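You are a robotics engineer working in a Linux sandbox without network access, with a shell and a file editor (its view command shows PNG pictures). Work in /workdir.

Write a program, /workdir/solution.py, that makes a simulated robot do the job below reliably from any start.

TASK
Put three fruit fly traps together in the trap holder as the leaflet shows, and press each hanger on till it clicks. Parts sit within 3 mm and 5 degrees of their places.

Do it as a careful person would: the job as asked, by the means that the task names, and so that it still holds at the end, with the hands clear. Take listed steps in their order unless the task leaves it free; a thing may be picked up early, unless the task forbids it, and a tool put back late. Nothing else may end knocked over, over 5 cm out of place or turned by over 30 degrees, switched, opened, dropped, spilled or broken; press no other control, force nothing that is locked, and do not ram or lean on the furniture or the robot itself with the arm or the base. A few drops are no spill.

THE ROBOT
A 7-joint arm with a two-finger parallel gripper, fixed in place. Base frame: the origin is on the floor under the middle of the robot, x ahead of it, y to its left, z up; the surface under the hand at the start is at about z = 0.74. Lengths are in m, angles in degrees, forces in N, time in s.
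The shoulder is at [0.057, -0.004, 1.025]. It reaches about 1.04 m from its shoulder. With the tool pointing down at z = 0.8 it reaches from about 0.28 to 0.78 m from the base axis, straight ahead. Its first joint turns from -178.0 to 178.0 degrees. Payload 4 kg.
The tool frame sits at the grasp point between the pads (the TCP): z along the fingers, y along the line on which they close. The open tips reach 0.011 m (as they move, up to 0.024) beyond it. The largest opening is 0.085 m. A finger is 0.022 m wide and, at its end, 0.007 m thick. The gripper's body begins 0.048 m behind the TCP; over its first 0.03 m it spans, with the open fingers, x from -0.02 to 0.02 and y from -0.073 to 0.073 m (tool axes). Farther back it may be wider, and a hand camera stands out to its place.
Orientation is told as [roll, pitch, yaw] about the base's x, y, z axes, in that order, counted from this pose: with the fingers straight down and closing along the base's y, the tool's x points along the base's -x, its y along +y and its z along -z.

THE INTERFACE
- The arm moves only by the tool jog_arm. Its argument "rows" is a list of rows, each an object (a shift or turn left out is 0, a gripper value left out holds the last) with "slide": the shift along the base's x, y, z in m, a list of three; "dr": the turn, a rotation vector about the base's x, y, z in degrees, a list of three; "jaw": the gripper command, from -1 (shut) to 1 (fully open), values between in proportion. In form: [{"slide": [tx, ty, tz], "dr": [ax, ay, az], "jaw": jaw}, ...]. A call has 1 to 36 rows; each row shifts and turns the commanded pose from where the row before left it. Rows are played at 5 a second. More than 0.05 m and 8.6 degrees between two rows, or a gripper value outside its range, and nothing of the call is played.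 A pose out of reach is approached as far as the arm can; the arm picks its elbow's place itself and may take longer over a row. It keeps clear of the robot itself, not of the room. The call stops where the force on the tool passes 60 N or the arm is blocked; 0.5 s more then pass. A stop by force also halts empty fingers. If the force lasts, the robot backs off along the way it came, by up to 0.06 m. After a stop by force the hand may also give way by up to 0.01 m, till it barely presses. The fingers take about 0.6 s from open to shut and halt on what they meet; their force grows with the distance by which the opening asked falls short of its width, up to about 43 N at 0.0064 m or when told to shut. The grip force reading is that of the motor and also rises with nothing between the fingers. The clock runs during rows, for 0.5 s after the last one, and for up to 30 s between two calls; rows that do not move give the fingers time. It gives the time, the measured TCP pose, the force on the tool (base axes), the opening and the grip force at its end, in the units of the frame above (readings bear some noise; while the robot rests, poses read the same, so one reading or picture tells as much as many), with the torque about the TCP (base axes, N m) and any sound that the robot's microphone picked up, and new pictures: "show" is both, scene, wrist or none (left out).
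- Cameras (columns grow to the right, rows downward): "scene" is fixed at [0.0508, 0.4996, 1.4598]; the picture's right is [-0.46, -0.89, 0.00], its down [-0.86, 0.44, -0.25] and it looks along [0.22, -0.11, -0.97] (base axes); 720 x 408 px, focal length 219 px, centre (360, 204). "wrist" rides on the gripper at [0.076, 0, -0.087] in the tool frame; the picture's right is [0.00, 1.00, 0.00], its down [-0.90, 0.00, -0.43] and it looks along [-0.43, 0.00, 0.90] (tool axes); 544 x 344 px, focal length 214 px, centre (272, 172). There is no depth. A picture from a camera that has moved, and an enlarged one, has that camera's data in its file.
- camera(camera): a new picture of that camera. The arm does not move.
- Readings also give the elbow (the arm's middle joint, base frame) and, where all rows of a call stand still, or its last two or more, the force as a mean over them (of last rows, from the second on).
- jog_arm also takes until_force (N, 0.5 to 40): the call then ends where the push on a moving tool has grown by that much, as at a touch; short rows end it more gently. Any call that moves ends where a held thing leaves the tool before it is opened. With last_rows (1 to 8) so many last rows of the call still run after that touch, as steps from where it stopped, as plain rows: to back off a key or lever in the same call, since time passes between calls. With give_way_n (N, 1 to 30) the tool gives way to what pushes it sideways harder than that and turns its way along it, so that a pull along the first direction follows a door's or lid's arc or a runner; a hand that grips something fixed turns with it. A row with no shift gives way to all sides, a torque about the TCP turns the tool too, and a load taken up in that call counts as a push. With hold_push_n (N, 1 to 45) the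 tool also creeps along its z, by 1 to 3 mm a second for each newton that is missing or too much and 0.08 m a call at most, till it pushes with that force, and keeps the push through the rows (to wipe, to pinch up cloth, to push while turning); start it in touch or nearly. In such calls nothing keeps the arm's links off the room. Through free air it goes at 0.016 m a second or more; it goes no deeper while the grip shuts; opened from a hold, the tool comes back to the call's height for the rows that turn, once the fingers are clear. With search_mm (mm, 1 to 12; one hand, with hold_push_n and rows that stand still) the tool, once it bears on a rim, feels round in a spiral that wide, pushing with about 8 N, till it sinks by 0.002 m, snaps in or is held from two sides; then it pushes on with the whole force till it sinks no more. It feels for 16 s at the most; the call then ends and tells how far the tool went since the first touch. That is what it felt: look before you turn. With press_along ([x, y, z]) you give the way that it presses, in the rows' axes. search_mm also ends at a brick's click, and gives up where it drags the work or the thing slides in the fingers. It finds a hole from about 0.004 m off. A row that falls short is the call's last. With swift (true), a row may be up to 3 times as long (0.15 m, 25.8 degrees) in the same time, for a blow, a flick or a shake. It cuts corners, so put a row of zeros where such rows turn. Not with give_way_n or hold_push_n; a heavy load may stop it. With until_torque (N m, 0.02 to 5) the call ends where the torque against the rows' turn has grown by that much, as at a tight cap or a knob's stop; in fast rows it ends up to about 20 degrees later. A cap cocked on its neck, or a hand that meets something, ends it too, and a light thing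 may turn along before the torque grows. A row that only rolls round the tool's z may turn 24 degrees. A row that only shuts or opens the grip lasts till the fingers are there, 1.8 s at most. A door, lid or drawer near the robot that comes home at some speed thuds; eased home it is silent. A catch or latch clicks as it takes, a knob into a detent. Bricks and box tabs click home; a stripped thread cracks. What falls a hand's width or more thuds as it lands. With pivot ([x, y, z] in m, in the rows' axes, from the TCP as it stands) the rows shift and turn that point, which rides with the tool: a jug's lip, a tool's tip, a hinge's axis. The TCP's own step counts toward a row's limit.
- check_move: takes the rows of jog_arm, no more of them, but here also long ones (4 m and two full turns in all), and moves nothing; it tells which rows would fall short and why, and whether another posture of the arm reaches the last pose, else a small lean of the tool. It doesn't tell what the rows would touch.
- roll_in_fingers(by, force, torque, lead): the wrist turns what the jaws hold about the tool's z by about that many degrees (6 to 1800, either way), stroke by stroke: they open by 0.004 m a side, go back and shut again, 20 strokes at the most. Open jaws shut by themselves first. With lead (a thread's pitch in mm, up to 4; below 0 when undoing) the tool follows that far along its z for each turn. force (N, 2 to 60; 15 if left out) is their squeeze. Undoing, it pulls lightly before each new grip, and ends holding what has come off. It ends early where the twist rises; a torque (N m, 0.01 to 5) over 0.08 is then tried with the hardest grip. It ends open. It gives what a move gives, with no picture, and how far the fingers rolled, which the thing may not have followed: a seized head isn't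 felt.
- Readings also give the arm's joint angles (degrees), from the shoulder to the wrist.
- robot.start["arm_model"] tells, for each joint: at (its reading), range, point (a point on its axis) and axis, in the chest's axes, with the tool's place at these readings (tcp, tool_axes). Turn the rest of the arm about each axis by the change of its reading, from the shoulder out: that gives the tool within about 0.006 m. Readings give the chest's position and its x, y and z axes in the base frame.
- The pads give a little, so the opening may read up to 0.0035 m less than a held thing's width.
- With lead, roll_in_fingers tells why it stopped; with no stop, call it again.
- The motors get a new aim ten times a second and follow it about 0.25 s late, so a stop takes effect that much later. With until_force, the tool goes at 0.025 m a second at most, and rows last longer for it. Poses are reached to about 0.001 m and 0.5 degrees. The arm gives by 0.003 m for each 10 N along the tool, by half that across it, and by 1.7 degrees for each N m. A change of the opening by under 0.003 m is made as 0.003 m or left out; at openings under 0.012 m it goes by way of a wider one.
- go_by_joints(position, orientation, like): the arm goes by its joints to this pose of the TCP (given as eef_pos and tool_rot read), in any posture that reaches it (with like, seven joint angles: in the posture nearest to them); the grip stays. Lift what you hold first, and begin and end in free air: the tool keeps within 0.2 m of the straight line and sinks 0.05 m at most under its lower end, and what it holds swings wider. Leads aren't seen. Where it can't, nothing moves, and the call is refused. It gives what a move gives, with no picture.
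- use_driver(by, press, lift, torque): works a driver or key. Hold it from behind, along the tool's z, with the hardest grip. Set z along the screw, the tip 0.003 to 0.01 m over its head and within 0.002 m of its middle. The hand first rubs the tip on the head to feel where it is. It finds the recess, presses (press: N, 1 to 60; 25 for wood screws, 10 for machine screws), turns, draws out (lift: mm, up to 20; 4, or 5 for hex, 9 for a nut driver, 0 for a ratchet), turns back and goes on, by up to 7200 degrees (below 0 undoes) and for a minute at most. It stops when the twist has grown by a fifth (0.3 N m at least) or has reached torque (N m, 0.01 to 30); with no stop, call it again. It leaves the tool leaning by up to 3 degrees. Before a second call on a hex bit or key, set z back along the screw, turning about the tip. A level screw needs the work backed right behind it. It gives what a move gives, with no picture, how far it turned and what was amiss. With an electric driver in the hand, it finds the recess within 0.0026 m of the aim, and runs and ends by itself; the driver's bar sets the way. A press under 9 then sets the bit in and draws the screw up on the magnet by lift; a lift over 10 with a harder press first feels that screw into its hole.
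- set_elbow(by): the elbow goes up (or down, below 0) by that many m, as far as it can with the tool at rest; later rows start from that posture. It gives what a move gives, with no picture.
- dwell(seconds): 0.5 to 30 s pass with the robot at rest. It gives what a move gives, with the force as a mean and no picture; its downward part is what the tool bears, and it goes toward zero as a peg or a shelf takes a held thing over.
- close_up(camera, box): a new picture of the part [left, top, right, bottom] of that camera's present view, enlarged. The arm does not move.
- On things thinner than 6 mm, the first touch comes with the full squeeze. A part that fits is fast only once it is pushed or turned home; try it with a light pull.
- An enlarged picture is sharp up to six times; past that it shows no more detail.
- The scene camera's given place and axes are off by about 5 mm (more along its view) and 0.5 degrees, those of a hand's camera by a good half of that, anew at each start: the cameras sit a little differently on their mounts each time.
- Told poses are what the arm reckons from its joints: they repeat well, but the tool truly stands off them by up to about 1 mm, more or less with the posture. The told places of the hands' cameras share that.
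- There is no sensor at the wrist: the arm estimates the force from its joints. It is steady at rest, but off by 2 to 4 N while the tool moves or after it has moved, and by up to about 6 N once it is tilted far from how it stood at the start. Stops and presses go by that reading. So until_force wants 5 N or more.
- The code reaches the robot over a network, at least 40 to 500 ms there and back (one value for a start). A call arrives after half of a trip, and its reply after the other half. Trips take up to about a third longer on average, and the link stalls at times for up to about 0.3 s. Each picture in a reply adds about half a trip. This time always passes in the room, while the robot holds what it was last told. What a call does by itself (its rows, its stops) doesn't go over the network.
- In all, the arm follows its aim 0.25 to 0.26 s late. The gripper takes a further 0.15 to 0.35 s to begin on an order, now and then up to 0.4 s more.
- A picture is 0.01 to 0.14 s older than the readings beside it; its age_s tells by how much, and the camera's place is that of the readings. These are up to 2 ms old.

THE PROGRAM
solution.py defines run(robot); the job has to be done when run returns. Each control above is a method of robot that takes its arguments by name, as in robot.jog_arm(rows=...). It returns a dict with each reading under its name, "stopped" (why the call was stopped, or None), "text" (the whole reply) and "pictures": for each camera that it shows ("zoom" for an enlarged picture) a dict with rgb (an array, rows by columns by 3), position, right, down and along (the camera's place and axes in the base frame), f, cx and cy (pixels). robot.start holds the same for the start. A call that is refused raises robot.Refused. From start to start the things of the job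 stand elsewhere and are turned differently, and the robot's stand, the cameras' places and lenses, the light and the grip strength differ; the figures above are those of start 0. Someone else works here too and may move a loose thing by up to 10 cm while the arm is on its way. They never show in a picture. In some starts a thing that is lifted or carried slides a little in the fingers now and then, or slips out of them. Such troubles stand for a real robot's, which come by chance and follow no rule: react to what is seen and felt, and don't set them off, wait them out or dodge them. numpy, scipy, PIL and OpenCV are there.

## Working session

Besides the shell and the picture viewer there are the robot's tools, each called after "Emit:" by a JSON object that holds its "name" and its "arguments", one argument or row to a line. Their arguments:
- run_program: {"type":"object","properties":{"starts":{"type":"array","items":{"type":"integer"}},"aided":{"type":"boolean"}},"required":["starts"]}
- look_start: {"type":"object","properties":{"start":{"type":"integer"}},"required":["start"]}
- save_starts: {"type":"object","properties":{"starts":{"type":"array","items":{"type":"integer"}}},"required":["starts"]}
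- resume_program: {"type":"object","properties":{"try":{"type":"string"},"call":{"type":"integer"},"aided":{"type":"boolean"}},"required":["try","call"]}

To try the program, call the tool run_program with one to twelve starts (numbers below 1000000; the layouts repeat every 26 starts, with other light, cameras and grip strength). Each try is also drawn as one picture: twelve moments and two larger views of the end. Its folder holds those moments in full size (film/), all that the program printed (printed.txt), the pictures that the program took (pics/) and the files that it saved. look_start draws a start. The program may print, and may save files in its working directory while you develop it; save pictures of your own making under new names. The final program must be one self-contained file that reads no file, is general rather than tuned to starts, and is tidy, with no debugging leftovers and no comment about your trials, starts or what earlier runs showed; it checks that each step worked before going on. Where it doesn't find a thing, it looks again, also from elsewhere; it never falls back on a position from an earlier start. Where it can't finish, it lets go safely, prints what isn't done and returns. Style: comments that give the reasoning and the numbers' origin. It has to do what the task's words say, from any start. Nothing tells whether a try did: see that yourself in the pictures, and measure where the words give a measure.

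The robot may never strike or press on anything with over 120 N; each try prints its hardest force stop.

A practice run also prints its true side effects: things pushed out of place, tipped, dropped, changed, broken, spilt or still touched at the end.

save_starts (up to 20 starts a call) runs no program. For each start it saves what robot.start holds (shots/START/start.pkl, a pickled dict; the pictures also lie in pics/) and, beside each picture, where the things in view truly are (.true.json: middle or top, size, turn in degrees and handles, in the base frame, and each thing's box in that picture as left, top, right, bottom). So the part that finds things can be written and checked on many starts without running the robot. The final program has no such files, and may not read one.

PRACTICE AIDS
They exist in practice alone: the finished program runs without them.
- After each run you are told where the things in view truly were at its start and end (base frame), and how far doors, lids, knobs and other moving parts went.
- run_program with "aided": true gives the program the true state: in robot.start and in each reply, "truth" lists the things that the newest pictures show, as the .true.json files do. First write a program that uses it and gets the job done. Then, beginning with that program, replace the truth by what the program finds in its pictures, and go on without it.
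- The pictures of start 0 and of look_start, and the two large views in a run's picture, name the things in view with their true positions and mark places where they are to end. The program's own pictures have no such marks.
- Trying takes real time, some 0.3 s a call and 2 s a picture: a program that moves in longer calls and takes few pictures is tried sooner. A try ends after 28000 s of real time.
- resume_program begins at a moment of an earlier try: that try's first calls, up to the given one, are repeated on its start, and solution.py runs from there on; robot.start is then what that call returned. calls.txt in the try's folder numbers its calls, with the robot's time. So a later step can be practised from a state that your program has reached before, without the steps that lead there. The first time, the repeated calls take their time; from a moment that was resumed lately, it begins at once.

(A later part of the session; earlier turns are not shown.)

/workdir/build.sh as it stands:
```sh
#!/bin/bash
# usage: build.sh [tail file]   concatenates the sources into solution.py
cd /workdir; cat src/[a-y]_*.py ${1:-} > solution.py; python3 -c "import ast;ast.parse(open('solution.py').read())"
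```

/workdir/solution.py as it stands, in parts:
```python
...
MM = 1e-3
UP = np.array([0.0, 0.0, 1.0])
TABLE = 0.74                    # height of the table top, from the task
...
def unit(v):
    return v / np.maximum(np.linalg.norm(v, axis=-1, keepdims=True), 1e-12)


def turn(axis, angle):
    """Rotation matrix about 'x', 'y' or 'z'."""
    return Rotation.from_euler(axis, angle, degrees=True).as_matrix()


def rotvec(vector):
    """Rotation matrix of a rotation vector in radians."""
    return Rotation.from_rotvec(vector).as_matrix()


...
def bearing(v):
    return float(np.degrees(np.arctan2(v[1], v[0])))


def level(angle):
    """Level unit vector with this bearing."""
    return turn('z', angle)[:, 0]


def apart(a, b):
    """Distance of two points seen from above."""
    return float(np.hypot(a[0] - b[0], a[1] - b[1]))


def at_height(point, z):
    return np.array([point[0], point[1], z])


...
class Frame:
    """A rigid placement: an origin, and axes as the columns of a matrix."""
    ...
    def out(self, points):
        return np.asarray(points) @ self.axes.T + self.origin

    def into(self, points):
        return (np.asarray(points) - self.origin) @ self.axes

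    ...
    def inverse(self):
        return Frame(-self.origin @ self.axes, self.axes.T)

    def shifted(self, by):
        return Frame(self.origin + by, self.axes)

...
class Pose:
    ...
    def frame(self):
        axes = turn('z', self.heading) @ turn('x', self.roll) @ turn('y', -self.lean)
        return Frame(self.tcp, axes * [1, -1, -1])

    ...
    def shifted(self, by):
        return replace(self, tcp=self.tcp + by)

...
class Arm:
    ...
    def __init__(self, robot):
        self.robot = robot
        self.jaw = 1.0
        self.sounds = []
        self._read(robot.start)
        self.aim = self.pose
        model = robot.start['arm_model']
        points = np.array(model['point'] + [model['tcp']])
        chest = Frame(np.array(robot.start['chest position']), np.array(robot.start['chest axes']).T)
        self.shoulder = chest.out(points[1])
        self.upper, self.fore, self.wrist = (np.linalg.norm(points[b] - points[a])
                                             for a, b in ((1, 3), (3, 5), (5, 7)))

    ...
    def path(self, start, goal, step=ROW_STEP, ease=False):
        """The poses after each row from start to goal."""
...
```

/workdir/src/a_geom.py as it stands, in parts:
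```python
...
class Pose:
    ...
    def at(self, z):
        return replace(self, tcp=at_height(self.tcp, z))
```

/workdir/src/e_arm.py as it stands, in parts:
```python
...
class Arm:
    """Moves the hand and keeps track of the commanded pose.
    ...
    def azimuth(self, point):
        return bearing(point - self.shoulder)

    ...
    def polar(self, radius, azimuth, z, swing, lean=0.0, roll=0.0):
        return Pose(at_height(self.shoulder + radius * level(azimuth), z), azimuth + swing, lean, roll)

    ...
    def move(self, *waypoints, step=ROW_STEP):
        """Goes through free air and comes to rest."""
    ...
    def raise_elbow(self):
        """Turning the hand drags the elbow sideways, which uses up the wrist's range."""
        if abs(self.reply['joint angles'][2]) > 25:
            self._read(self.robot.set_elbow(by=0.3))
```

View /workdir/m1.png

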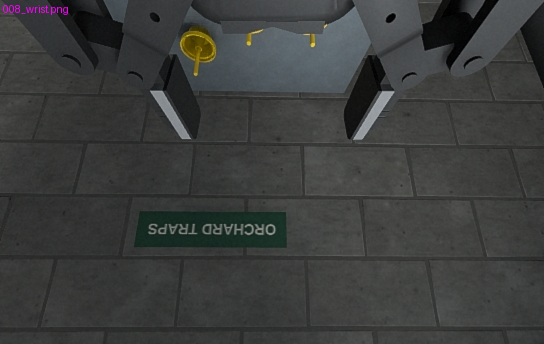

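```bash
cd /workdir; cat > src/b_shapes.py <<'EOF'

# ---------------------------------------------------------------- the parts

class Shape:
    """A turned part.  Its own frame has the origin in the middle of its foot, z up.

    profile: (radius, height) corners in mm, round the section, outside first;
    hidden:  corners that show no edge worth fitting;
    bulk:    (radius, from, to) cylinders in mm that enclose it, for clearances.
    """
    GRID = 5000                 # cells a metre of the section's bitmap

    def __init__(self, name, profile, bulk, hidden=(), clear=False):
        self.name, self.hidden, self.clear = name, hidden, clear
        self.profile = np.array(profile, float) * MM
        self.bulk = np.array(bulk, float) * MM
        self.radius, self.height = self.bulk[:, 0].max(), self.bulk[:, 2].max()
        size = (self.profile.max(axis=0) * self.GRID).astype(int) + 4
        section = np.zeros(size[::-1], np.uint8)
        corners = np.round((self.profile * self.GRID + [0, 1]) * 16).astype(np.int32)
        cv2.fillPoly(section, [corners], 1, shift=4)
        self.section = cv2.erode(section, np.ones((3, 3), np.uint8)) > 0

    @staticmethod
    def circle(radius, height, spacing):
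        a = np.linspace(0, 2 * np.pi, max(12, int(2 * np.pi * radius / spacing)), endpoint=False)
        cos, sin = np.cos(a), np.sin(a)
        return np.c_[radius * cos, radius * sin, height + 0 * a], np.c_[-sin, cos, 0 * a]

    def contours(self, eye, spacing):
        """(points, tangents) of the corner circles and of the walls' outlines."""
        lines = [self.circle(r, z, spacing) for i, (r, z) in enumerate(self.profile)
                 if r > 0 and i not in self.hidden]
        for (r0, z0), (r1, z1) in zip(self.profile, self.profile[1:]):
            if r0 == 0 or z1 - z0 < 3 * MM:
                continue
            grazing = (r0 + (eye[2] - z0) * (r1 - r0) / (z1 - z0)) / max(np.hypot(*eye[:2]), 1e-6)
            if abs(grazing) >= 1:
                continue
            count = int((z1 - z0) / spacing) + 1
            for side in (-1, 1):
                outward = level(bearing(eye) + side * np.degrees(np.arccos(grazing)))
                run = outward * (r1 - r0) + UP * (z1 - z0)
                points = outward * r0 + UP * z0 + (np.arange(count)[:, None] + 0.5) / count * run
                lines.append((points, np.tile(unit(run), (count, 1))))
        return lines

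    def edges(self, eye, spacing=1.5 * MM):
        """Points and tangents of the edges that can be seen from eye (own frame)."""
        points, tangents = (np.concatenate(column) for column in zip(*self.contours(eye, spacing)))
        if self.clear:
            return points, tangents
        steps = np.r_[np.arange(0.8, 10, 0.7), np.arange(10, 2.2 * self.radius / MM, 1.5)] * MM
        rays = points[:, None] + steps[None, :, None] * unit(eye - points)[:, None]
        rows = np.clip(np.round(rays[..., 2] * self.GRID + 1).astype(int), 0, self.section.shape[0] - 1)
        columns = np.minimum(np.round(np.hypot(rays[..., 0], rays[..., 1]) * self.GRID).astype(int),
                             self.section.shape[1] - 1)
        seen = ~self.section[rows, columns].any(axis=1)
        return points[seen], tangents[seen]

    def convex_pieces(self):
        """Point sets whose convex hulls together make up the part's silhouette."""
        top = int(np.argmax(self.profile[:, 1]))
        rings = [self.circle(r, z, 5 * MM)[0] for r, z in self.profile[:top + 1]]
        return [np.r_[a, b] for a, b in zip(rings, rings[1:])]

    def surface(self):
        """Points on the enclosing cylinders."""
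        return np.concatenate([self.circle(r, z, 10 * MM)[0] for r, low, high in self.bulk
                               for z in np.linspace(low, high, int((high - low) / (12 * MM)) + 2)])

    def distance(self, points):
        """Distance of points (own frame) from the enclosing cylinders."""
        across, along = np.hypot(points[..., 0], points[..., 1]), points[..., 2]
        return np.min([np.hypot(np.maximum(across - r, 0), np.maximum(np.maximum(low - along, along - high), 0))
                       for r, low, high in self.bulk], axis=0)

    def rests(self):
        """(tilt of the axis, height of the foot's middle) for each way it can lie on a table."""
        corners = np.r_[self.profile, self.profile * [-1, 1]]
        hull = ConvexHull(corners)
        return [(float(np.degrees(np.arccos(-nz))), -offset)
                for (nr, nz, offset), (i, j) in zip(hull.equations, hull.simplices)
                if nr > -1e-6 and np.linalg.norm(corners[i] - corners[j]) > 11.5 * MM]


class HangerShape(Shape):
    """The hanger's cap with its eye, a wire ring in the part's xz plane."""
    EYE_HEIGHT, EYE_RADIUS, WIRE = 26 * MM, 7 * MM, 2.2 * MM

    def wire(self, spacing):
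        ring, along = self.circle(self.EYE_RADIUS, 0, spacing)
        return ring[:, [0, 2, 1]] + self.EYE_HEIGHT * UP, along[:, [0, 2, 1]]

    def contours(self, eye, spacing):
        middle, along = self.wire(spacing)
        across = unit(np.cross(along, eye - middle))
        points = np.r_[middle + self.WIRE * across, middle - self.WIRE * across]
        # Seen nearly edge on, one half of the ring hides the other's outline.
        sight = unit(eye - points)
        gaps = np.linalg.norm(np.cross(self.wire(0.5 * MM)[0][None] - points[:, None], sight[:, None]), axis=2)
        free = gaps.min(axis=1) > 0.9 * self.WIRE
        return super().contours(eye, spacing) + [(points[free], np.r_[along, along][free])]

    def convex_pieces(self):
        middle, _ = self.wire(3 * MM)
        ball = unit(np.array([v for v in itertools.product((-1, 0, 1), repeat=3) if any(v)])) * self.WIRE
        return super().convex_pieces() + [np.r_[a + ball, b + ball] for a, b in zip(middle, np.roll(middle, 1, 0))]


# Profiles measured in enlarged wrist pictures, to about 0.3 mm.
BOWL = Shape('bowl', [(0, 0), (29.3, 0), (30, 11), (39, 36), (45.5, 36), (45.5, 48), (43.7, 48), (41.7, 46),
                      (41.7, 39), (36.5, 39), (27, 4), (15, 4), (9, 46), (5, 46), (5, 127), (3.5, 129), (0, 129)],
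             bulk=[(33, 0, 20), (45.5, 20, 48), (5, 48, 129)], hidden=(2, 3))
CAGE = Shape('cage', [(5.7, 0), (21, 0), (21, 23), (19, 23), (17.7, 21.7), (17.7, 4), (5.7, 4)],
             bulk=[(21, 0, 23)])
PLUG = Shape('plug', [(6.1, 0), (15, 0), (16.5, 1.5), (16.5, 30.5), (15, 32), (7.8, 32), (6.1, 30.5)],
             bulk=[(16.5, 0, 32)])
DOME = Shape('dome', [(41, 0), (41, 42.5), (33, 54), (12.5, 61.5), (12.5, 79), (5.8, 79)],
             bulk=[(41, 0, 46), (35, 46, 54), (25, 54, 61), (12.5, 61, 79)], hidden=(2,), clear=True)
HANGER = HangerShape('hanger', [(5.5, 0), (11.5, 0), (11.5, 16), (9.2, 18), (0, 18), (0, 12), (5.5, 12)],
                     bulk=[(11.5, 0, 18), (9, 18, 35)])
# A ring of the holder, with heights above the table; only its flat top is fitted.
RING = Shape('ring', [(39, 22), (39, 23), (33.9, 23)], bulk=[(39, 0, 23)], hidden=(0,), clear=True)
RING_PITCH = 0.125
BOARD = np.array([0.175, 0.048, 0.012])     # half length, half width, thickness

ORDER = (BOWL, CAGE, PLUG, DOME, HANGER)    # the leaflet's steps 2 to 6
# Height of each part's foot above the bowl's foot in the finished trap: the cage
# sits on the cone, the plug on the cage's floor, the dome on the bowl's ledge
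# and the hanger on the dome's neck.
SEAT = {BOWL: 0.0, CAGE: 46 * MM, PLUG: 50 * MM, DOME: 39 * MM, HANGER: 118 * MM}


# ---------------------------------------------------------------- the hand

FULL_OPENING = 0.085


def tip_reach(opening):
    """How far the tips stand beyond the TCP: they swing on 57 mm links (11 mm open, 24 mm shut)."""
    return np.sqrt(0.0572 ** 2 - (opening / 2 - 0.0055) ** 2) - 0.0326


def hand_boxes(opening):
    """The hand as (low, high) boxes in the tool frame, from its data and a side view."""
    tip, pad = tip_reach(opening), opening / 2
    finger = [((-0.011, pad, tip - 0.008), (0.011, pad + 0.008, tip)),
              ((-0.011, pad, tip - 0.038), (0.011, pad + 0.014, tip - 0.008)),
              ((-0.016, pad, tip - 0.046), (0.016, pad + 0.018, tip - 0.038)),
              ((-0.020, max(pad - 0.005, 0.004), tip - 0.070), (0.020, pad + 0.036, tip - 0.046)),
              ((-0.020, 0.0, -0.105), (0.020, 0.071, tip - 0.070))]
    mirrored = [((a[0], -b[1], a[2]), (b[0], -a[1], b[2])) for a, b in finger]
    body = [((-0.038, -0.038, -0.26), (0.038, 0.038, -0.105)),      # wrist
            ((0.062, -0.014, -0.120), (0.097, 0.014, -0.086)),      # camera
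            ((-0.055, -0.018, -0.124), (-0.03, 0.018, -0.086)),     # block opposite the camera
            ((0.03, -0.048, -0.172), (0.078, 0.048, -0.138))]       # sensor bar behind the camera
    return np.array(finger + mirrored + body)


def hand_surface(opening):
    """Points on the hand, dense at the fingers, for clearances."""
    points = []
    for low, high in hand_boxes(opening):
        spacing = 0.011 if high[2] > -0.06 else 0.02
        grids = [np.linspace(a, b, int((b - a) / spacing) + 2) for a, b in zip(low, high)]
        box = np.array(list(itertools.product(*grids)))
        points.append(box[((box == low) | (box == high)).any(axis=1)])
    return np.concatenate(points)

EOF
cat > src/c_view.py <<'EOF'

# ---------------------------------------------------------------- pictures

# The wrist camera on the tool, as told; its true mount is calibrated at each start.
CAMERA = Frame(np.array([0.0763, 0.0, -0.0868]), turn('y', -25.5) @ turn('z', 90))
WRIST_SIZE = np.array([544, 344])


class View:
    """A picture with its camera.  For the wrist camera, opening says where the fingers are."""

    def __init__(self, picture, opening=None, mount=None):
        self.rgb = np.asarray(picture['rgb'], np.uint8)
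        self.size = np.array(self.rgb.shape[1::-1])
        self.f = picture['f']
        self.centre = np.array([picture['cx'], picture['cy']]) - 0.5    # pixel centres are whole numbers
        u, _, vt = np.linalg.svd(np.array([picture['right'], picture['down'], picture['along']]).T)
        self.told = Frame(np.array(picture['position'], float), u @ vt)
        self.tool = self.told @ CAMERA.inverse()
        self.opening = opening
        self.remount(np.zeros(6) if mount is None else mount)
        # On a logarithmic scale an edge is as strong in shade as in light.
        self.log = cv2.GaussianBlur(np.log(self.rgb.astype(np.float32) + 12), (0, 0), 0.8)
        self._tensors = {}

    def remount(self, mount):
        """mount: the camera's true shift (m) and turn (rad) in its own axes."""
        self.camera = self.told @ Frame(mount[:3], rotvec(mount[3:]))

    def project(self, points):
        local = self.camera.into(points)
        return self.centre + self.f * local[..., :2] / np.maximum(local[..., 2:], 1e-3)

    def on_level(self, pixel, z):
        """Where a pixel's ray meets the height z."""
        ray = self.camera.axes @ np.r_[(np.asarray(pixel) - self.centre) / self.f, 1]
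        return self.camera.origin + ray * (z - self.camera.origin[2]) / min(ray[2], -1e-3)

    def scale(self, point):
        """Pixels a metre at this point."""
        return self.f / max(self.camera.into(point)[2], 0.02)

    def shows(self, points):
        """Which points lie in the picture and not behind the hand."""
        pixels = self.project(points)
        seen = ((pixels > 2) & (pixels < self.size - 3)).all(axis=-1) & (self.camera.into(points)[..., 2] > 0.02)
        if self.opening is not None:
            eye = self.tool.into(self.camera.origin)
            rays = self.tool.into(points) - eye
            rays[np.abs(rays) < 1e-9] = 1e-9
            for low, high in hand_boxes(self.opening)[:10]:
                a, b = (low - 0.5 * MM - eye) / rays, (high + 0.5 * MM - eye) / rays
                enter, leave = np.minimum(a, b).max(axis=-1), np.maximum(a, b).min(axis=-1)
                seen &= ~((enter < leave) & (enter < 1) & (leave > 0))
        return seen

    def hand_mask(self):
        mask = np.zeros(self.size[::-1], np.uint8)
        if self.opening is not None:
            for low, high in hand_boxes(self.opening)[:10]:
                self.paint(mask, self.tool.out(list(itertools.product(*zip(low - MM, high + MM)))))
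        return mask > 0

    def paint(self, mask, points):
        """Fills the outline of a convex body."""
        pixels = np.clip(self.project(points), -5000, 5000)
        cv2.fillConvexPoly(mask, cv2.convexHull(np.round(pixels * 16).astype(np.int32)), 1, shift=4)

    def silhouette(self, shape, frame):
        mask = np.zeros(self.size[::-1], np.uint8)
        for piece in shape.convex_pieces():
            self.paint(mask, frame.out(piece))
        return mask > 0

    @staticmethod
    def sample(image, pixels):
        """Reads an image at an array of pixels with two leading dimensions."""
        return cv2.remap(image, pixels.astype(np.float32), None, cv2.INTER_LINEAR,
                         borderMode=cv2.BORDER_REPLICATE)

    def tensor(self, blur):
        """The colour gradient's (xx, xy, yy) products, spread over blur pixels."""
        blur = max(0.5, round(blur * 2) / 2)
        if blur not in self._tensors:
            gx, gy = (cv2.Sobel(self.log, cv2.CV_32F, *d, ksize=1) for d in ((1, 0), (0, 1)))
            products = np.dstack([(gx * gx).sum(2), (gx * gy).sum(2), (gy * gy).sum(2)])
            self._tensors[blur] = cv2.GaussianBlur(products, (0, 0), blur) * max(1.0, blur)
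        return self._tensors[blur]

    def edges_of(self, shape, frame, spacing=1.5 * MM):
        """The edges of a part that this picture shows: points (own frame), normals (picture)."""
        points, tangents = shape.edges(frame.into(self.camera.origin), spacing)
        seen = self.shows(frame.out(points))
        points, tangents = points[seen], tangents[seen]
        along = unit(self.project(frame.out(points + 0.1 * MM * tangents)) - self.project(frame.out(points)))
        return points, along[:, ::-1] * [1, -1]

    def match(self, pixels, normals, reach):
        """The offset along each normal of the nearest clear edge, and its strength (0 for none)."""
        steps = np.arange(-reach - 1, reach + 1.01, 0.5)
        lines = pixels[:, None] + steps[None, :, None] * normals[:, None]
        sideways = (normals[:, ::-1] * [1, -1])[:, None]
        values = sum(self.sample(self.log, lines + k * sideways) for k in (-1.5, 0, 1.5)) / 3
        slope = np.linalg.norm(values[:, 2:] - values[:, :-2], axis=2)
        before, here, after, steps = slope[:, :-2], slope[:, 1:-1], slope[:, 2:], steps[2:-2]
        peak = (here > before) & (here >= after) & (here > 0.02)        # grain stays under 0.02
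        merit = peak * here / (here + 0.05) * np.exp(-2 * (steps / reach) ** 2)
        best = np.arange(len(pixels)), merit.argmax(axis=1)
        a, b, c = before[best], here[best], after[best]
        offset = steps[best[1]] + 0.25 * (a - c) / np.minimum(a - 2 * b + c, -1e-6)
        return np.where(peak[best], offset, 0), peak[best] * b / (b + 0.03)


def scan(view, shape, frame, shifts, tolerance):
    """How well a part's edges lie on the picture's edges (0 to 1), for each shift of the part."""
    points, normals = view.edges_of(shape, frame, max(2 * MM, shape.radius / 10))
    if len(points) < 20:
        return np.zeros(len(shifts))
    pixels = view.project(frame.out(points)[None] + shifts[:, None])
    xx, xy, yy = np.moveaxis(view.sample(view.tensor(tolerance * view.scale(frame.origin)), pixels), 2, 0)
    nx, ny = normals.T
    across = np.maximum(xx * nx * nx + 2 * xy * nx * ny + yy * ny * ny, 0)
    excess = np.maximum(np.sqrt(across) - np.sqrt(np.maximum(xx + yy - across, 0)), 0)
    return (excess / (excess + 0.06)).mean(axis=1)


def search(view, shape, frames, plane, reach, step):
    """The best of these frames, each slid by up to reach in a plane (two vectors), and its score."""
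    ticks = np.arange(-int(reach / step), int(reach / step) + 1) * step
    shifts = np.array(list(itertools.product(ticks, ticks))) @ np.array(plane)
    scores = np.array([scan(view, shape, frame, shifts, 0.5 * step) for frame in frames])
    i, j = np.unravel_index(scores.argmax(), scores.shape)
    return frames[i].shifted(shifts[j]), float(scores[i, j])


def refine(view, shape, frame, basis, freedom, reaches=(2.5, 1.8, 1.2, 1.0, 0.8, 0.8)):
    """Fits a part to the edges; returns its frame and the share of its edges that were found.

    freedom: how far it may shift along (mm) and turn about (degrees) the columns of basis;
    reaches: how far off an edge may be in each round, in mm.
    """
    sigma = np.r_[np.array(freedom[:3]) * MM, np.radians(freedom[3:])]
    pivot = frame.out([0, 0, min(shape.height / 2, 0.04)])
    scale = view.scale(pivot)

    def moved(x):
        rotation = rotvec(basis @ (x * sigma)[3:])
        return Frame(pivot + basis @ (x * sigma)[:3] + rotation @ (frame.origin - pivot), rotation @ frame.axes)

    x, found = np.zeros(6), 0.0
    for reach in reaches:
        points, normals = view.edges_of(shape, moved(x))
        if len(points) < 20:
            return frame, 0.0
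        pixels = view.project(moved(x).out(points))
        offset, strength = view.match(pixels, normals, max(1.5, reach * MM * scale))
        slopes = np.array([((view.project(moved(x + 0.01 * e).out(points)) - pixels) * normals).sum(1) * 100
                           for e in np.eye(6)]).T
        spread = max(0.5, 0.3 * reach * MM * scale)
        change = np.zeros(6)
        for _ in range(4):
            # Neighbouring points share their errors, so ten count as one against the prior.
            weight = 0.1 * strength / (spread ** 2 + (offset - slopes @ change) ** 2)
            change = np.linalg.solve(slopes.T @ (weight[:, None] * slopes) + np.eye(6),
                                     slopes.T @ (weight * offset) - x)
        x = x + change
        found = float(np.mean((strength > 0) & (np.abs(offset - slopes @ change) < max(0.7, 0.4 * MM * scale))))
    return moved(x), found

EOF
cat > src/d_find.py <<'EOF'

# ---------------------------------------------------------------- finding things

def ring_frames(holder):
    return [holder @ Frame(np.array([k * RING_PITCH, 0, 0]), np.eye(3)) for k in (-1, 0, 1)]


def find_holder(view):
    """The holder's frame (x along it, y away from the robot) in a wide picture, or None.

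    In a plan view it is three dark rings in a row, each round a warm-coloured middle.
    """
    cell = 0.003
    grid = np.stack(np.meshgrid(np.arange(-0.9, 0.9, cell), np.arange(-0.9, 0.9, cell), TABLE + 0.02), -1)[:, :, 0]
    plan = view.sample(np.log(view.rgb.astype(np.float32) + 12), view.project(grid))
    red, warmth = plan[..., 0], plan[..., 0] - plan[..., 2]
    ticks = np.arange(-14, 15) * cell
    radius, angle = np.hypot(*np.meshgrid(ticks, ticks)), np.arctan2(*np.meshgrid(ticks, ticks))

    def mean(image, region):
        return cv2.filter2D(image, -1, (region / region.sum()).astype(np.float32))

    band, sector = np.abs(radius - 0.0355) < 0.003, np.floor(angle / (np.pi / 4)) % 8
    lightest = np.max([mean(red, band & (sector == k)) for k in range(8)], axis=0)
    ring = np.minimum(mean(red, radius < 0.02) - lightest, 2 * mean(warmth, radius < 0.02))
    ring = cv2.dilate(ring * view.shows(grid), np.ones((3, 3), np.uint8))
    best, holder = 0.15, None       # the wood is about twice as light as the rings: 0.7
    for heading in range(0, 180, 2):
        dx, dy = np.round(level(heading)[:2] * RING_PITCH / cell).astype(int)
        row = np.minimum(ring, np.minimum(np.roll(ring, (dy, dx), (0, 1)), np.roll(ring, (-dy, -dx), (0, 1))))
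        if row.max() > best:
            best, middle = row.max(), at_height(grid.reshape(-1, 3)[row.argmax()], TABLE)
            holder = Frame(middle, turn('z', heading if level(heading + 90) @ middle > 0 else heading + 180))
    return holder


def calibrate(views, holder):
    """The camera's mount and the holder's frame from views of the rings at several headings.

    A mount error turns with the hand and the holder does not, which tells the two
    apart.  Returns the mount, the holder and the share of the rings' edges found.
    """
    tops = [RING.circle(r, z, 3 * MM) for r, z in RING.profile[1:]]
    points = np.concatenate([ring.out(p) for ring in ring_frames(Frame(np.zeros(3), np.eye(3))) for p, _ in tops])
    tangents = np.concatenate([t for _ in range(3) for _, t in tops])
    # The told mount is good to about 3 mm and 0.3 degrees; the holder is free.
    sigma = np.r_[[3 * MM] * 3, [np.radians(0.3)] * 3, 0.05, 0.05, 0.2]

    def placed(x):
        for view in views:
            view.remount((x * sigma)[:6])
        dx, dy, angle = (x * sigma)[6:]
        return Frame(holder.origin + [dx, dy, 0], rotvec(angle * UP) @ holder.axes)

    def misfit(x, matches):
        world = placed(x).out(points)
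        return np.concatenate([x] + [((view.project(world[keep]) - target) * normals).sum(1)
                                     for view, (keep, target, normals) in zip(views, matches)])

    # First each ring is found in each view by itself, then all edges are fitted together.
    own = [[refine(view, RING, search(view, RING, [ring], np.eye(3)[:2], 0.02, MM)[0], np.eye(3),
                   (5, 5, 2, 0, 0, 0))[0] for ring in ring_frames(holder)] for view in views]
    world = [np.concatenate([ring.out(p) for ring in rings for p, _ in tops]) for rings in own]
    x, found = np.zeros(9), 0.0
    for softness in (4.0, 1.0, 0.5):
        matches, shares = [], []
        for view, spots in zip(views, world):
            pixels = view.project(spots)
            normals = unit(view.project(spots + 0.1 * MM * tangents @ holder.axes.T) - pixels)[:, ::-1] * [1, -1]
            offset, strength = view.match(pixels, normals, 2)
            seen = view.shows(spots)
            keep = seen & (strength > 0)
            matches.append((keep, (pixels + offset[:, None] * normals)[keep], normals[keep]))
            shares.append(np.sum(keep & (np.abs(offset) < 0.8)) / max(seen.sum(), 1))
        x = least_squares(misfit, x, args=(matches,), loss='cauchy', f_scale=softness).x
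        world, found = [placed(x).out(points)] * len(views), float(np.mean(shares))
    return (x * sigma)[:6], placed(x), found

EOF
./build.sh; cat > dev/t1.py <<'EOF'
import sys,pickle,time;sys.path.insert(0,'/workdir')
from solution import *
np.set_printoptions(precision=4,suppress=True)
C=[]
for i in range(13):
    s=pickle.load(open(f'/workdir/shots/{i}/start.pkl','rb'));t=time.time()
    h=[find_holder(View(s['pictures']['scene'])),find_holder(View(s['pictures']['wrist'],.085))]
    print(i,[None if k is None else (k.origin[:2].round(3).tolist(),round(bearing(k.axes[:,0]))) for k in h],round(time.time()-t,1))
    R=Rotation.from_euler('xyz', s['tool_rot'], degrees=True).as_matrix() * [-1, 1, -1]
    v=View(s['pictures']['wrist']);c=Frame(np.array(s['eef_pos']),R).inverse()@v.told;C.append(np.r_[c.origin,Rotation.from_matrix(CAMERA.axes.T@c.axes).as_rotvec(degrees=True)])
print(np.mean(C,0)*[1e3,1e3,1e3,1,1,1],np.std(C,0))
L=pickle.load(open('/workdir/runs/006_start1/log.pkl','rb'))
vs=[View(list(l['pictures'].values())[0],.085) for l in L[1:16:2]]
t=time.time();m,h,f=calibrate(vs[:4],Frame(np.array([.481,.416,.74]),turn('z',-46)));print(m,h.origin,bearing(h.axes[:,0]),f,time.time()-t)
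m,h,f=calibrate(vs[4:],Frame(np.array([.481,.416,.74]),turn('z',-46)));print(m,h.origin,bearing(h.axes[:,0]),f,time.time()-t)
for s in ORDER: print(s.name,np.round(s.rests(),4).tolist())
print(len(hand_surface(.05)))
EOF
python3 dev/t1.py
```

```text
0 [([0.414, 0.495], -46), None] 1.5
1 [([0.48, 0.414], -44), None] 1.3
2 [([0.453, 0.468], -44), ([0.453, 0.45], -48)] 1.3
3 [([0.441, 0.525], -46), None] 1.2
4 [([0.453, 0.378], -46), None] 1.2
5 [([0.411, 0.417], -46), ([0.408, 0.414], -46)] 1.4
6 [([0.531, 0.045], -92), ([0.537, 0.057], -92)] 1.4
7 [([0.417, 0.399], -46), ([0.411, 0.417], -46)] 1.4
8 [([0.381, 0.45], -46), None] 1.3
9 [([0.447, 0.447], -46), ([0.45, 0.45], -44)] 1.3
10 [([0.54, -0.045], -92), ([0.537, -0.054], -92)] 1.2
11 [([0.444, 0.459], -46), ([0.453, 0.453], -48)] 1.1
12 [([0.534, -0.096], -92), None] 1.0
[ 76.3266   0.0108 -86.7154   0.0286  -0.013   -0.0134] [0.0001 0.0002 0.0001 0.0466 0.0612 0.0535]
[-0.0001 -0.0028 -0.0058  0.001  -0.0006  0.0122] [0.488  0.4177 0.74  ] -45.67640787858786 0.9872633466220082 0.5539801120758057
[-0.0008 -0.003  -0.0057 -0.0001  0.0023  0.005 ] [0.4879 0.4177 0.74  ] -45.22078796838624 0.976188453841897 1.0934395790100098
bowl [[90.0, 0.0455], [65.7723, 0.0267], [0.0, -0.0], [117.1423, 0.0624]]
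cage [[0.0, -0.0], [90.0, 0.021], [180.0, 0.023]]
plug [[180.0, 0.032], [90.0, 0.0165], [0.0, -0.0]]
dome [[0.0, -0.0], [90.0, 0.041], [180.0, 0.079], [129.3518, 0.0598], [124.8245, 0.0579]]
hanger [[0.0, -0.0], [90.0, 0.0115], [180.0, 0.018]]
990
```

```bash
cd /workdir; sed -i 's/0.0763, 0.0, -0.0868/0.0763, 0.0, -0.0867/' src/c_view.py; cat > dev/t_collect.py <<'EOF'
import pickle
def look(a,point=None,half=None):
    if point is None: return a.robot.camera(camera='wrist')['pictures']['wrist']
    local=(a.pose.frame@CAMERA).into(point);f=213.5
    mid=WRIST_SIZE/2+f*local[:2]/local[2];h=min(172,max(172/6,f*half/local[2]))*WRIST_SIZE/344
    mid=np.clip(mid,h,WRIST_SIZE-h)
    return a.robot.close_up(camera='wrist',box=[int(round(v)) for v in np.r_[mid-h,mid+h]])['pictures']['zoom']
def run(robot):
    a=Arm(robot);D={'truth':robot.start['truth'],'cal':[],'survey':[],'close':[]}
    H=find_holder(View(robot.start['pictures']['scene']));D['holder']=(H.origin,H.axes)
    az=a.azimuth(H.origin)
    a.move(a.aim.at(1.06))
    for d in (-55,-33,-11,11,33,55):
        a.move(a.polar(.52,az+d,1.06,90));a.raise_elbow();D['survey'].append(look(a))
    for u,sw,z in [(-.1,120,.93),(.1,40,.98),(-.1,-40,.98),(.1,-120,.93)]:
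        X=H.out([u,0,.02]);p=a.polar(min(a.radius(X),.62),a.azimuth(X),z,sw)
        a.move(p);a.raise_elbow();D['cal'].append(look(a,H.out([u*.62,0,.02]),.09))
    seen=set()
    for t in robot.start['truth']:
        if t['name'] in seen and 'hanger' not in t['name'] or t['name']=='leaflet': continue
        X=np.array(t['centre'])
        if a.radius(X)>.72: continue
        seen.add(t['name'])
        p=a.polar(min(a.radius(X),.64),a.azimuth(X),.93,-90);p=p.shifted(.03*level(p.heading+180))
        a.move(p);a.raise_elbow();D['close'].append((t,look(a,X,.09 if t['size'][0]>.05 else .05),a.reply['truth']))
    D['truth2']=a.reply['truth']
    pickle.dump(D,open('D.pkl','wb'))
EOF
./build.sh dev/t_collect.py
```

```text
(no output)
```

Emit:
{"name": "run_program", "arguments": {
  "starts": [0,2,3,5,6,8,10],
  "aided": true
}}

```text
start 0: the program ran to its end; ended at 67 s after 40 calls; force stops 0; side effects: none; picture: runs/010_start0/film.png
truly, at the start (base frame, m): trap bowl middle [0.271, 0.705, 0.804], turned 143.0 degrees; lure cage middle [0.509, 0.57, 0.751], turned 173.0 degrees; lure plug middle [0.156, 0.415, 0.756], turned -20.0 degrees; trap dome middle [0.581, 0.483, 0.779], turned 172.0 degrees; trap bowl middle [-0.035, 0.727, 0.804], turned 52.0 degrees; lure cage middle [0.294, 0.352, 0.751], turned 175.0 degrees; lure plug middle [0.399, 0.692, 0.756], turned -20.0 degrees; trap dome middle [0.657, 0.021, 0.779], turned 99.0 degrees; trap bowl middle [0.073, 0.618, 0.804], turned -150.0 degrees; lure cage middle [0.159, 0.539, 0.751], turned 103.0 degrees; lure plug middle [0.411, 0.343, 0.756], turned -92.0 degrees; trap dome middle [0.646, 0.272, 0.779], turned -178.0 degrees; trap hanger middle [0.55, 0.134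, 0.751], turned -97.0 degrees; trap hanger middle [0.223, 0.395, 0.751], turned 77.0 degrees; trap hanger middle [0.69, 0.181, 0.751], turned -16.0 degrees
truly, at the end (base frame, m): trap bowl middle [0.271, 0.705, 0.804], turned 143.0 degrees; lure cage middle [0.509, 0.57, 0.751], turned 173.0 degrees; lure plug middle [0.156, 0.415, 0.756], turned -20.0 degrees; trap dome middle [0.581, 0.483, 0.779], turned 172.0 degrees; trap bowl middle [-0.035, 0.727, 0.804], turned 52.0 degrees; lure cage middle [0.294, 0.352, 0.751], turned 175.0 degrees; lure plug middle [0.399, 0.692, 0.756], turned -20.0 degrees; trap dome middle [0.657, 0.021, 0.779], turned 99.0 degrees; trap bowl middle [0.073, 0.618, 0.804], turned -150.0 degrees; lure cage middle [0.159, 0.539, 0.751], turned 103.0 degrees; lure plug middle [0.411, 0.343, 0.756], turned -92.0 degrees; trap dome middle [0.646, 0.272, 0.779], turned -178.0 degrees; trap hanger middle [0.55, 0.134, 0.751], turned -97.0 degrees; trap hanger middle [0.223, 0.395, 0.751], turned 77.0 degrees; trap hanger middle [0.69, 0.181, 0.751], turned -16.0 degrees

start 2: the program ran to its end; ended at 64 s after 38 calls; force stops 0; side effects: none; picture: runs/010_start2/film.png
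truly, at the start (base frame, m): trap bowl middle [0.374, 0.764, 0.804], turned -139.0 degrees; lure cage middle [0.483, 0.27, 0.751], turned 123.0 degrees; lure plug middle [0.309, 0.622, 0.756], turned -81.0 degrees; trap dome middle [0.699, 0.289, 0.779], turned 160.0 degrees; trap bowl middle [0.218, 0.799, 0.804], turned 56.0 degrees; lure cage middle [0.381, 0.328, 0.751], turned 168.0 degrees; lure plug middle [0.443, 0.116, 0.756], turned 53.0 degrees; trap dome middle [0.82, 0.18, 0.779], turned 61.0 degrees; trap bowl middle [0.112, 0.456, 0.804], turned 1.0 degrees; lure cage middle [0.471, 0.557, 0.751], turned -54.0 degrees; lure plug middle [0.424, 0.207, 0.756], turned -33.0 degrees; trap dome middle [0.568, 0.137, 0.779], turned 173.0 degrees; trap hanger middle [0.603, 0.328, 0.751], turned 14.0 degrees; trap hanger middle [0.292, 0.284, 0.751], turned -29.0 degrees; trap hanger middle [0.579, 0.44, 0.751], turned 126.0 degrees; leaflet middle [0.641, 0.601, 0.873], turned -41.0 degrees
truly, at the end (base frame, m): trap bowl middle [0.374, 0.764, 0.804], turned -139.0 degrees; lure cage middle [0.483, 0.27, 0.751], turned 123.0 degrees; lure plug middle [0.309, 0.622, 0.756], turned -81.0 degrees; trap dome middle [0.699, 0.289, 0.779], turned 160.0 degrees; trap bowl middle [0.218, 0.799, 0.804], turned 56.0 degrees; lure cage middle [0.381, 0.328, 0.751], turned 168.0 degrees; lure plug middle [0.443, 0.116, 0.756], turned 53.0 degrees; trap dome middle [0.82, 0.18, 0.779], turned 61.0 degrees; trap bowl middle [0.112, 0.456, 0.804], turned 1.0 degrees; lure cage middle [0.471, 0.557, 0.751], turned -54.0 degrees; lure plug middle [0.424, 0.207, 0.756], turned -33.0 degrees; trap dome middle [0.568, 0.137, 0.779], turned 173.0 degrees; trap hanger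 middle [0.603, 0.328, 0.751], turned 14.0 degrees; trap hanger middle [0.292, 0.284, 0.751], turned -29.0 degrees; trap hanger middle [0.579, 0.44, 0.751], turned 126.0 degrees; leaflet middle [0.641, 0.601, 0.873], turned -41.0 degrees

start 3: the program ran to its end; ended at 58 s after 36 calls; force stops 0; side effects: none; picture: runs/010_start3/film.png
truly, at the start (base frame, m): trap bowl middle [0.063, 0.651, 0.804], turned -174.0 degrees; lure cage middle [0.382, 0.451, 0.751], turned 144.0 degrees; lure plug middle [0.269, 0.544, 0.756], turned 58.0 degrees; trap dome middle [0.495, 0.317, 0.779], turned -32.0 degrees; trap bowl middle [0.219, 0.838, 0.804], turned -140.0 degrees; lure cage middle [0.361, 0.282, 0.751], turned 79.0 degrees; lure plug middle [0.227, 0.482, 0.756], turned -108.0 degrees; trap dome middle [0.699, 0.314, 0.779], turned 89.0 degrees; trap bowl middle [0.312, 0.736, 0.804], turned -40.0 degrees; lure cage middle [0.249, 0.395, 0.751], turned 148.0 degrees; lure plug middle [0.107, 0.534, 0.756], turned 162.0 degrees; trap dome middle [0.58, 0.147, 0.779], turned -135.0 degrees; trap hanger middle [0.535, 0.536, 0.751], turned 174.0 degrees; trap hanger middle [0.439, 0.407, 0.751], turned -30.0 degrees; trap hanger middle [0.611, 0.404, 0.751], turned 167.0 degrees
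truly, at the end (base frame, m): trap bowl middle [0.063, 0.651, 0.804], turned -174.0 degrees; lure cage middle [0.382, 0.451, 0.751], turned 144.0 degrees; lure plug middle [0.269, 0.544, 0.756], turned 58.0 degrees; trap dome middle [0.495, 0.317, 0.779], turned -32.0 degrees; trap bowl middle [0.219, 0.838, 0.804], turned -140.0 degrees; lure cage middle [0.361, 0.282, 0.751], turned 79.0 degrees; lure plug middle [0.227, 0.482, 0.756], turned -108.0 degrees; trap dome middle [0.699, 0.314, 0.779], turned 89.0 degrees; trap bowl middle [0.312, 0.736, 0.804], turned -40.0 degrees; lure cage middle [0.249, 0.395, 0.751], turned 148.0 degrees; lure plug middle [0.107, 0.534, 0.756], turned 162.0 degrees; trap dome middle [0.58, 0.147, 0.779], turned -135.0 degrees; trap hanger middle [0.535, 0.536, 0.751], turned 174.0 degrees; trap hanger middle [0.439, 0.407, 0.751], turned -30.0 degrees; trap hanger middle [0.611, 0.404, 0.751], turned 167.0 degrees; leaflet middle [0.696, 0.646, 0.873], turned -48.0 degrees

start 5: the program ran to its end; ended at 71 s after 37 calls; force stops 0; side effects: none; picture: runs/010_start5/film.png
truly, at the start (base frame, m): trap bowl middle [0.185, 0.713, 0.804], turned 159.0 degrees; lure cage middle [0.225, 0.575, 0.751], turned 172.0 degrees; lure plug middle [0.104, 0.643, 0.756], turned 57.0 degrees; trap dome middle [0.651, 0.232, 0.779], turned 91.0 degrees; trap bowl middle [0.124, 0.428, 0.804], turned 16.0 degrees; lure cage middle [0.359, 0.159, 0.751], turned -16.0 degrees; lure plug middle [0.244, 0.347, 0.756], turned 75.0 degrees; trap dome middle [0.764, 0.119, 0.779], turned -172.0 degrees; trap bowl middle [0.409, 0.552, 0.804], turned -155.0 degrees; lure cage middle [0.6, 0.378, 0.751], turned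 -103.0 degrees; lure plug middle [0.375, 0.322, 0.756], turned -30.0 degrees; trap dome middle [0.509, 0.158, 0.779], turned 29.0 degrees; trap hanger middle [0.293, 0.408, 0.751], turned -146.0 degrees; trap hanger middle [0.44, 0.272, 0.751], turned -16.0 degrees; trap hanger middle [0.435, 0.062, 0.751], turned 88.0 degrees
truly, at the end (base frame, m): trap bowl middle [0.185, 0.713, 0.804], turned 159.0 degrees; lure cage middle [0.225, 0.575, 0.751], turned 172.0 degrees; lure plug middle [0.104, 0.643, 0.756], turned 57.0 degrees; trap dome middle [0.651, 0.232, 0.779], turned 91.0 degrees; trap bowl middle [0.124, 0.428, 0.804], turned 16.0 degrees; lure cage middle [0.359, 0.159, 0.751], turned -16.0 degrees; lure plug middle [0.244, 0.347, 0.756], turned 75.0 degrees; trap dome middle [0.764, 0.119, 0.779], turned -172.0 degrees; trap bowl middle [0.409, 0.552, 0.804], turned -155.0 degrees; lure cage middle [0.6, 0.378, 0.751], turned -103.0 degrees; lure plug middle [0.375, 0.322, 0.756], turned -30.0 degrees; trap dome middle [0.509, 0.158, 0.779], turned 29.0 degrees; trap hanger middle [0.293, 0.408, 0.751], turned -146.0 degrees; trap hanger middle [0.44, 0.272, 0.751], turned -16.0 degrees; trap hanger middle [0.435, 0.062, 0.751], turned 88.0 degrees

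start 6: the program ran to its end; ended at 54 s after 38 calls; force stops 0; side effects: none; picture: runs/010_start6/film.png
truly, at the start (base frame, m): trap bowl middle [0.51, 0.328, 0.804], turned -124.0 degrees; lure cage middle [0.309, 0.126, 0.751], turned -131.0 degrees; lure plug middle [0.425, 0.142, 0.756], turned 161.0 degrees; trap dome middle [0.551, -0.215, 0.779], turned 173.0 degrees; trap bowl middle [0.514, 0.547, 0.804], turned -31.0 degrees; lure cage middle [0.458, 0.442, 0.751], turned 164.0 degrees; lure plug middle [0.465, 0.016, 0.756], turned -4.0 degrees; trap dome middle [0.475, -0.335, 0.779], turned 152.0 degrees; trap bowl middle [0.64, 0.105, 0.804], turned 55.0 degrees; lure cage middle [0.32, 0.004, 0.751], turned -10.0 degrees; lure plug middle [0.388, -0.074, 0.756], turned 178.0 degrees; trap dome middle [0.431, -0.219, 0.779], turned -87.0 degrees; trap hanger middle [0.644, -0.081, 0.751], turned -145.0 degrees; trap hanger middle [0.301, -0.234, 0.751], turned -146.0 degrees; trap hanger middle [0.392, -0.133, 0.751], turned -172.0 degrees
truly, at the end (base frame, m): trap bowl middle [0.51, 0.328, 0.804], turned -124.0 degrees; lure cage middle [0.309, 0.126, 0.751], turned -131.0 degrees; lure plug middle [0.425, 0.142, 0.756], turned 161.0 degrees; trap dome middle [0.551, -0.215, 0.779], turned 173.0 degrees; trap bowl middle [0.514, 0.547, 0.804], turned -31.0 degrees; lure plug middle [0.465, 0.016, 0.756], turned -4.0 degrees; trap dome middle [0.475, -0.335, 0.779], turned 152.0 degrees; trap bowl middle [0.64, 0.105, 0.804], turned 55.0 degrees; lure cage middle [0.32, 0.004, 0.751], turned -10.0 degrees; lure plug middle [0.388, -0.074, 0.756], turned 178.0 degrees; trap dome middle [0.431, -0.219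, 0.779], turned -87.0 degrees; trap hanger middle [0.644, -0.081, 0.751], turned -145.0 degrees; trap hanger middle [0.301, -0.234, 0.751], turned -146.0 degrees; trap hanger middle [0.392, -0.133, 0.751], turned -172.0 degrees; leaflet middle [0.821, -0.008, 0.873], turned -88.0 degrees

start 8: the program ran to its end; ended at 63 s after 40 calls; force stops 0; side effects: none; picture: runs/010_start8/film.png
truly, at the start (base frame, m): trap bowl middle [0.277, 0.777, 0.804], turned -156.0 degrees; lure cage middle [0.147, 0.402, 0.751], turned 140.0 degrees; lure plug middle [0.214, 0.38, 0.756], turned 132.0 degrees; trap dome middle [0.591, 0.345, 0.779], turned -41.0 degrees; trap bowl middle [-0.056, 0.713, 0.804], turned -26.0 degrees; lure cage middle [0.345, 0.281, 0.751], turned 139.0 degrees; lure plug middle [0.205, 0.662, 0.756], turned 107.0 degrees; trap dome middle [0.573, 0.046, 0.779], turned 99.0 degrees; trap bowl middle [0.032, 0.591, 0.804], turned 52.0 degrees; lure cage middle [0.374, 0.172, 0.751], turned 125.0 degrees; lure plug middle [0.158, 0.569, 0.756], turned -81.0 degrees; trap dome middle [0.519, 0.191, 0.779], turned 163.0 degrees; trap hanger middle [0.474, 0.454, 0.751], turned -153.0 degrees; trap hanger middle [0.488, 0.486, 0.751], turned -82.0 degrees; trap hanger middle [0.194, 0.458, 0.751], turned 10.0 degrees
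truly, at the end (base frame, m): trap bowl middle [0.277, 0.777, 0.804], turned -156.0 degrees; lure cage middle [0.147, 0.402, 0.751], turned 140.0 degrees; lure plug middle [0.214, 0.38, 0.756], turned 132.0 degrees; trap dome middle [0.591, 0.345, 0.779], turned -41.0 degrees; trap bowl middle [-0.056, 0.713, 0.804], turned -26.0 degrees; lure cage middle [0.345, 0.281, 0.751], turned 139.0 degrees; lure plug middle [0.205, 0.662, 0.756], turned 107.0 degrees; trap dome middle [0.573, 0.046, 0.779], turned 99.0 degrees; trap bowl middle [-0.057, 0.581, 0.805], turned 56.0 degrees; lure cage middle [0.374, 0.172, 0.751], turned 125.0 degrees; lure plug middle [0.158, 0.569, 0.756], turned -81.0 degrees; trap dome middle [0.519, 0.191, 0.779], turned 163.0 degrees; trap hanger middle [0.474, 0.454, 0.751], turned -153.0 degrees; trap hanger middle [0.488, 0.486, 0.751], turned -82.0 degrees; trap hanger middle [0.194, 0.458, 0.751], turned 10.0 degrees

start 10: the program ran to its end; ended at 59 s after 38 calls; force stops 0; side effects: none; picture: runs/010_start10/film.png
truly, at the start (base frame, m): trap bowl middle [0.697, 0.254, 0.804], turned -154.0 degrees; lure cage middle [0.43, -0.103, 0.751], turned 31.0 degrees; lure plug middle [0.669, 0.139, 0.756], turned -60.0 degrees; trap dome middle [0.541, -0.337, 0.779], turned 26.0 degrees; trap bowl middle [0.548, 0.411, 0.804], turned 17.0 degrees; lure cage middle [0.664, -0.026, 0.751], turned 71.0 degrees; lure plug middle [0.362, -0.047, 0.756], turned 7.0 degrees; trap dome middle [0.438, -0.454, 0.779], turned -173.0 degrees; trap bowl middle [0.369, 0.156, 0.804], turned 95.0 degrees; lure cage middle [0.639, 0.066, 0.751], turned 97.0 degrees; lure plug middle [0.437, 0.03, 0.756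], turned -22.0 degrees; trap dome middle [0.401, -0.251, 0.779], turned 42.0 degrees; trap hanger middle [0.603, -0.077, 0.752], turned 64.0 degrees; trap hanger middle [0.365, -0.109, 0.751], turned -34.0 degrees; trap hanger middle [0.658, -0.418, 0.751], turned 115.0 degrees
truly, at the end (base frame, m): trap bowl middle [0.697, 0.254, 0.804], turned -154.0 degrees; lure cage middle [0.43, -0.103, 0.751], turned 31.0 degrees; lure plug middle [0.669, 0.139, 0.756], turned -60.0 degrees; trap dome middle [0.541, -0.337, 0.779], turned 26.0 degrees; trap bowl middle [0.548, 0.411, 0.804], turned 17.0 degrees; lure cage middle [0.664, -0.026, 0.751], turned 71.0 degrees; lure plug middle [0.362, -0.047, 0.756], turned 7.0 degrees; trap dome middle [0.438, -0.454, 0.779], turned -173.0 degrees; trap bowl middle [0.369, 0.156, 0.804], turned 95.0 degrees; lure cage middle [0.639, 0.066, 0.751], turned 97.0 degrees; lure plug middle [0.437, 0.03, 0.756], turned -22.0 degrees; trap dome middle [0.401, -0.251, 0.779], turned 42.0 degrees; trap hanger middle [0.603, -0.077, 0.752], turned 64.0 degrees; trap hanger middle [0.365, -0.109, 0.751], turned -34.0 degrees; trap hanger middle [0.658, -0.418, 0.751], turned 115.0 degrees
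```

```bash
cd /workdir; cat > dev/t2.py <<'EOF'
import sys,pickle,time;sys.path.insert(0,'/workdir')
from solution import *
from PIL import Image
np.set_printoptions(precision=4,suppress=True,linewidth=200)
ims=[]
for i in [0,2,3,5,6,8,10]:
    D=pickle.load(open(f'/workdir/runs/010_start{i}/D.pkl','rb'))
    m,h,f=calibrate([View(p,.085) for p in D['cal']],Frame(*D['holder']));print(i,(m[:3]*1e3).round(1),np.degrees(m[3:]).round(2),h.origin,round(bearing(h.axes[:,0]),2),round(f,2))
    D['mount']=m;D['H']=(h.origin,h.axes);pickle.dump(D,open(f'/workdir/dev/D{i}.pkl','wb'))
    T={}
    for t in D['truth']+D['truth2']: T.setdefault(t['name'],set()).add(tuple((h.into(t['centre'])[:2]*1e3).round().astype(int).tolist()))
    print('   ',T)
    if i in (5,10): ims.append(np.concatenate([D['survey'][k]['rgb'] for k in (1,2,4)],1))
    if i in (8,): ims.append(np.concatenate([D['survey'][k]['rgb'] for k in (0,3,5)],1))
Image.fromarray(np.concatenate(ims)).save('/workdir/m1.png')
EOF
python3 dev/t2.py
```

```text
0 [-3.9 -2.2  3.6] [-0.19  0.36 -0.39] [0.4167 0.4891 0.74  ] -44.84 0.98
    {'trap bowl': {(-256, 50), (-488, -150), (-335, -151)}, 'lure cage': {(8, 122), (-218, -146), (10, -184)}, 'lure plug': {(-133, -236), (99, -108), (-156, 131)}, 'trap dome': {(500, -163), (121, 111), (316, 8)}, 'trap hanger': {(411, -26), (-71, -203), (345, -158)}}
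2 [ 2.8  0.1 -1.7] [ 0.04  0.1  -0.2 ] [0.4521 0.4525 0.74  ] -44.98 0.98
    {'trap bowl': {(-410, 80), (-243, -238), (-275, 165)}, 'lure cage': {(-60, 87), (151, -107), (38, -138)}, 'lure plug': {(154, -194), (231, -244), (-221, 19)}, 'trap dome': {(290, 59), (305, -141), (453, 67)}, 'trap hanger': {(195, 19), (6, -232), (99, 81)}, 'leaflet': {(29, 239)}}
3 [-1.   0.3 -2.5] [0.04 0.06 0.16] [0.4512 0.524  0.74  ] -44.91 0.93
    {'trap bowl': {(-248, 52), (-365, -184), (-386, 58)}, 'lure cage': {(-52, -234), (107, -235), (3, -101)}, 'lure plug': {(-251, -236), (-129, -188), (-143, -114)}, 'trap dome': {(357, -176), (177, -116), (324, 26)}, 'trap hanger': {(51, 68), (198, 28), (74, -91)}, 'leaflet': {(87, 259)}}
5 [ 1.8 -1.  -3.1] [-0.36  0.13  0.05] [0.417  0.4173 0.74  ] -44.99 0.99
    {'trap bowl': {(-215, -200), (-373, 45), (-101, 90)}, 'lure cage': {(142, -224), (-247, -24), (157, 102)}, 'lure plug': {(-73, -172), (-381, -62), (38, -97)}, 'trap dome': {(248, -118), (456, 34), (296, 34)}, 'trap hanger': {(-81, -94), (264, -239), (119, -86)}}
6 [-2.8 -0.8 -0.6] [-0.06 -0.08  0.01] [0.5398 0.0494 0.74  ] -90.03 0.98
    {'trap bowl': {(-279, -30), (-498, -26), (-56, 100)}, 'lure cage': {(-393, -82), (46, -220), (-76, -231)}, 'lure plug': {(124, -152), (-92, -115), (33, -75)}, 'trap dome': {(268, -109), (384, -65), (264, 11)}, 'trap hanger': {(284, -239), (130, 104), (183, -148)}, 'leaflet': {(57, 281)}}
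8 [ 2.3  0.8 -1.8] [-0.32 -0.26 -0.33] [0.3809 0.4531 0.74  ] -45.04 0.98
    {'trap bowl': {(-344, -149), (-400, -219), (-303, 155), (-493, -126)}, 'lure cage': {(96, -147), (-129, -202), (194, -204)}, 'lure plug': {(-66, -170), (-272, 23), (-240, -76)}, 'trap dome': {(283, -88), (225, 72), (424, -152)}, 'trap hanger': {(65, 66), (52, 99), (-136, -129)}}
10 [ 1.  -1.2 -0.5] [-0.26 -0.15 -0.2 ] [ 0.5404 -0.0508  0.74  ] -90.09 0.99
    {'trap bowl': {(-207, -172), (-305, 156), (-462, 7)}, 'lure cage': {(-117, 98), (52, -110), (-25, 124)}, 'lure plug': {(-81, -104), (-190, 128), (-4, -178)}, 'trap dome': {(403, -102), (286, 1), (200, -139)}, 'trap hanger': {(58, -175), (367, 118), (26, 63)}}
```

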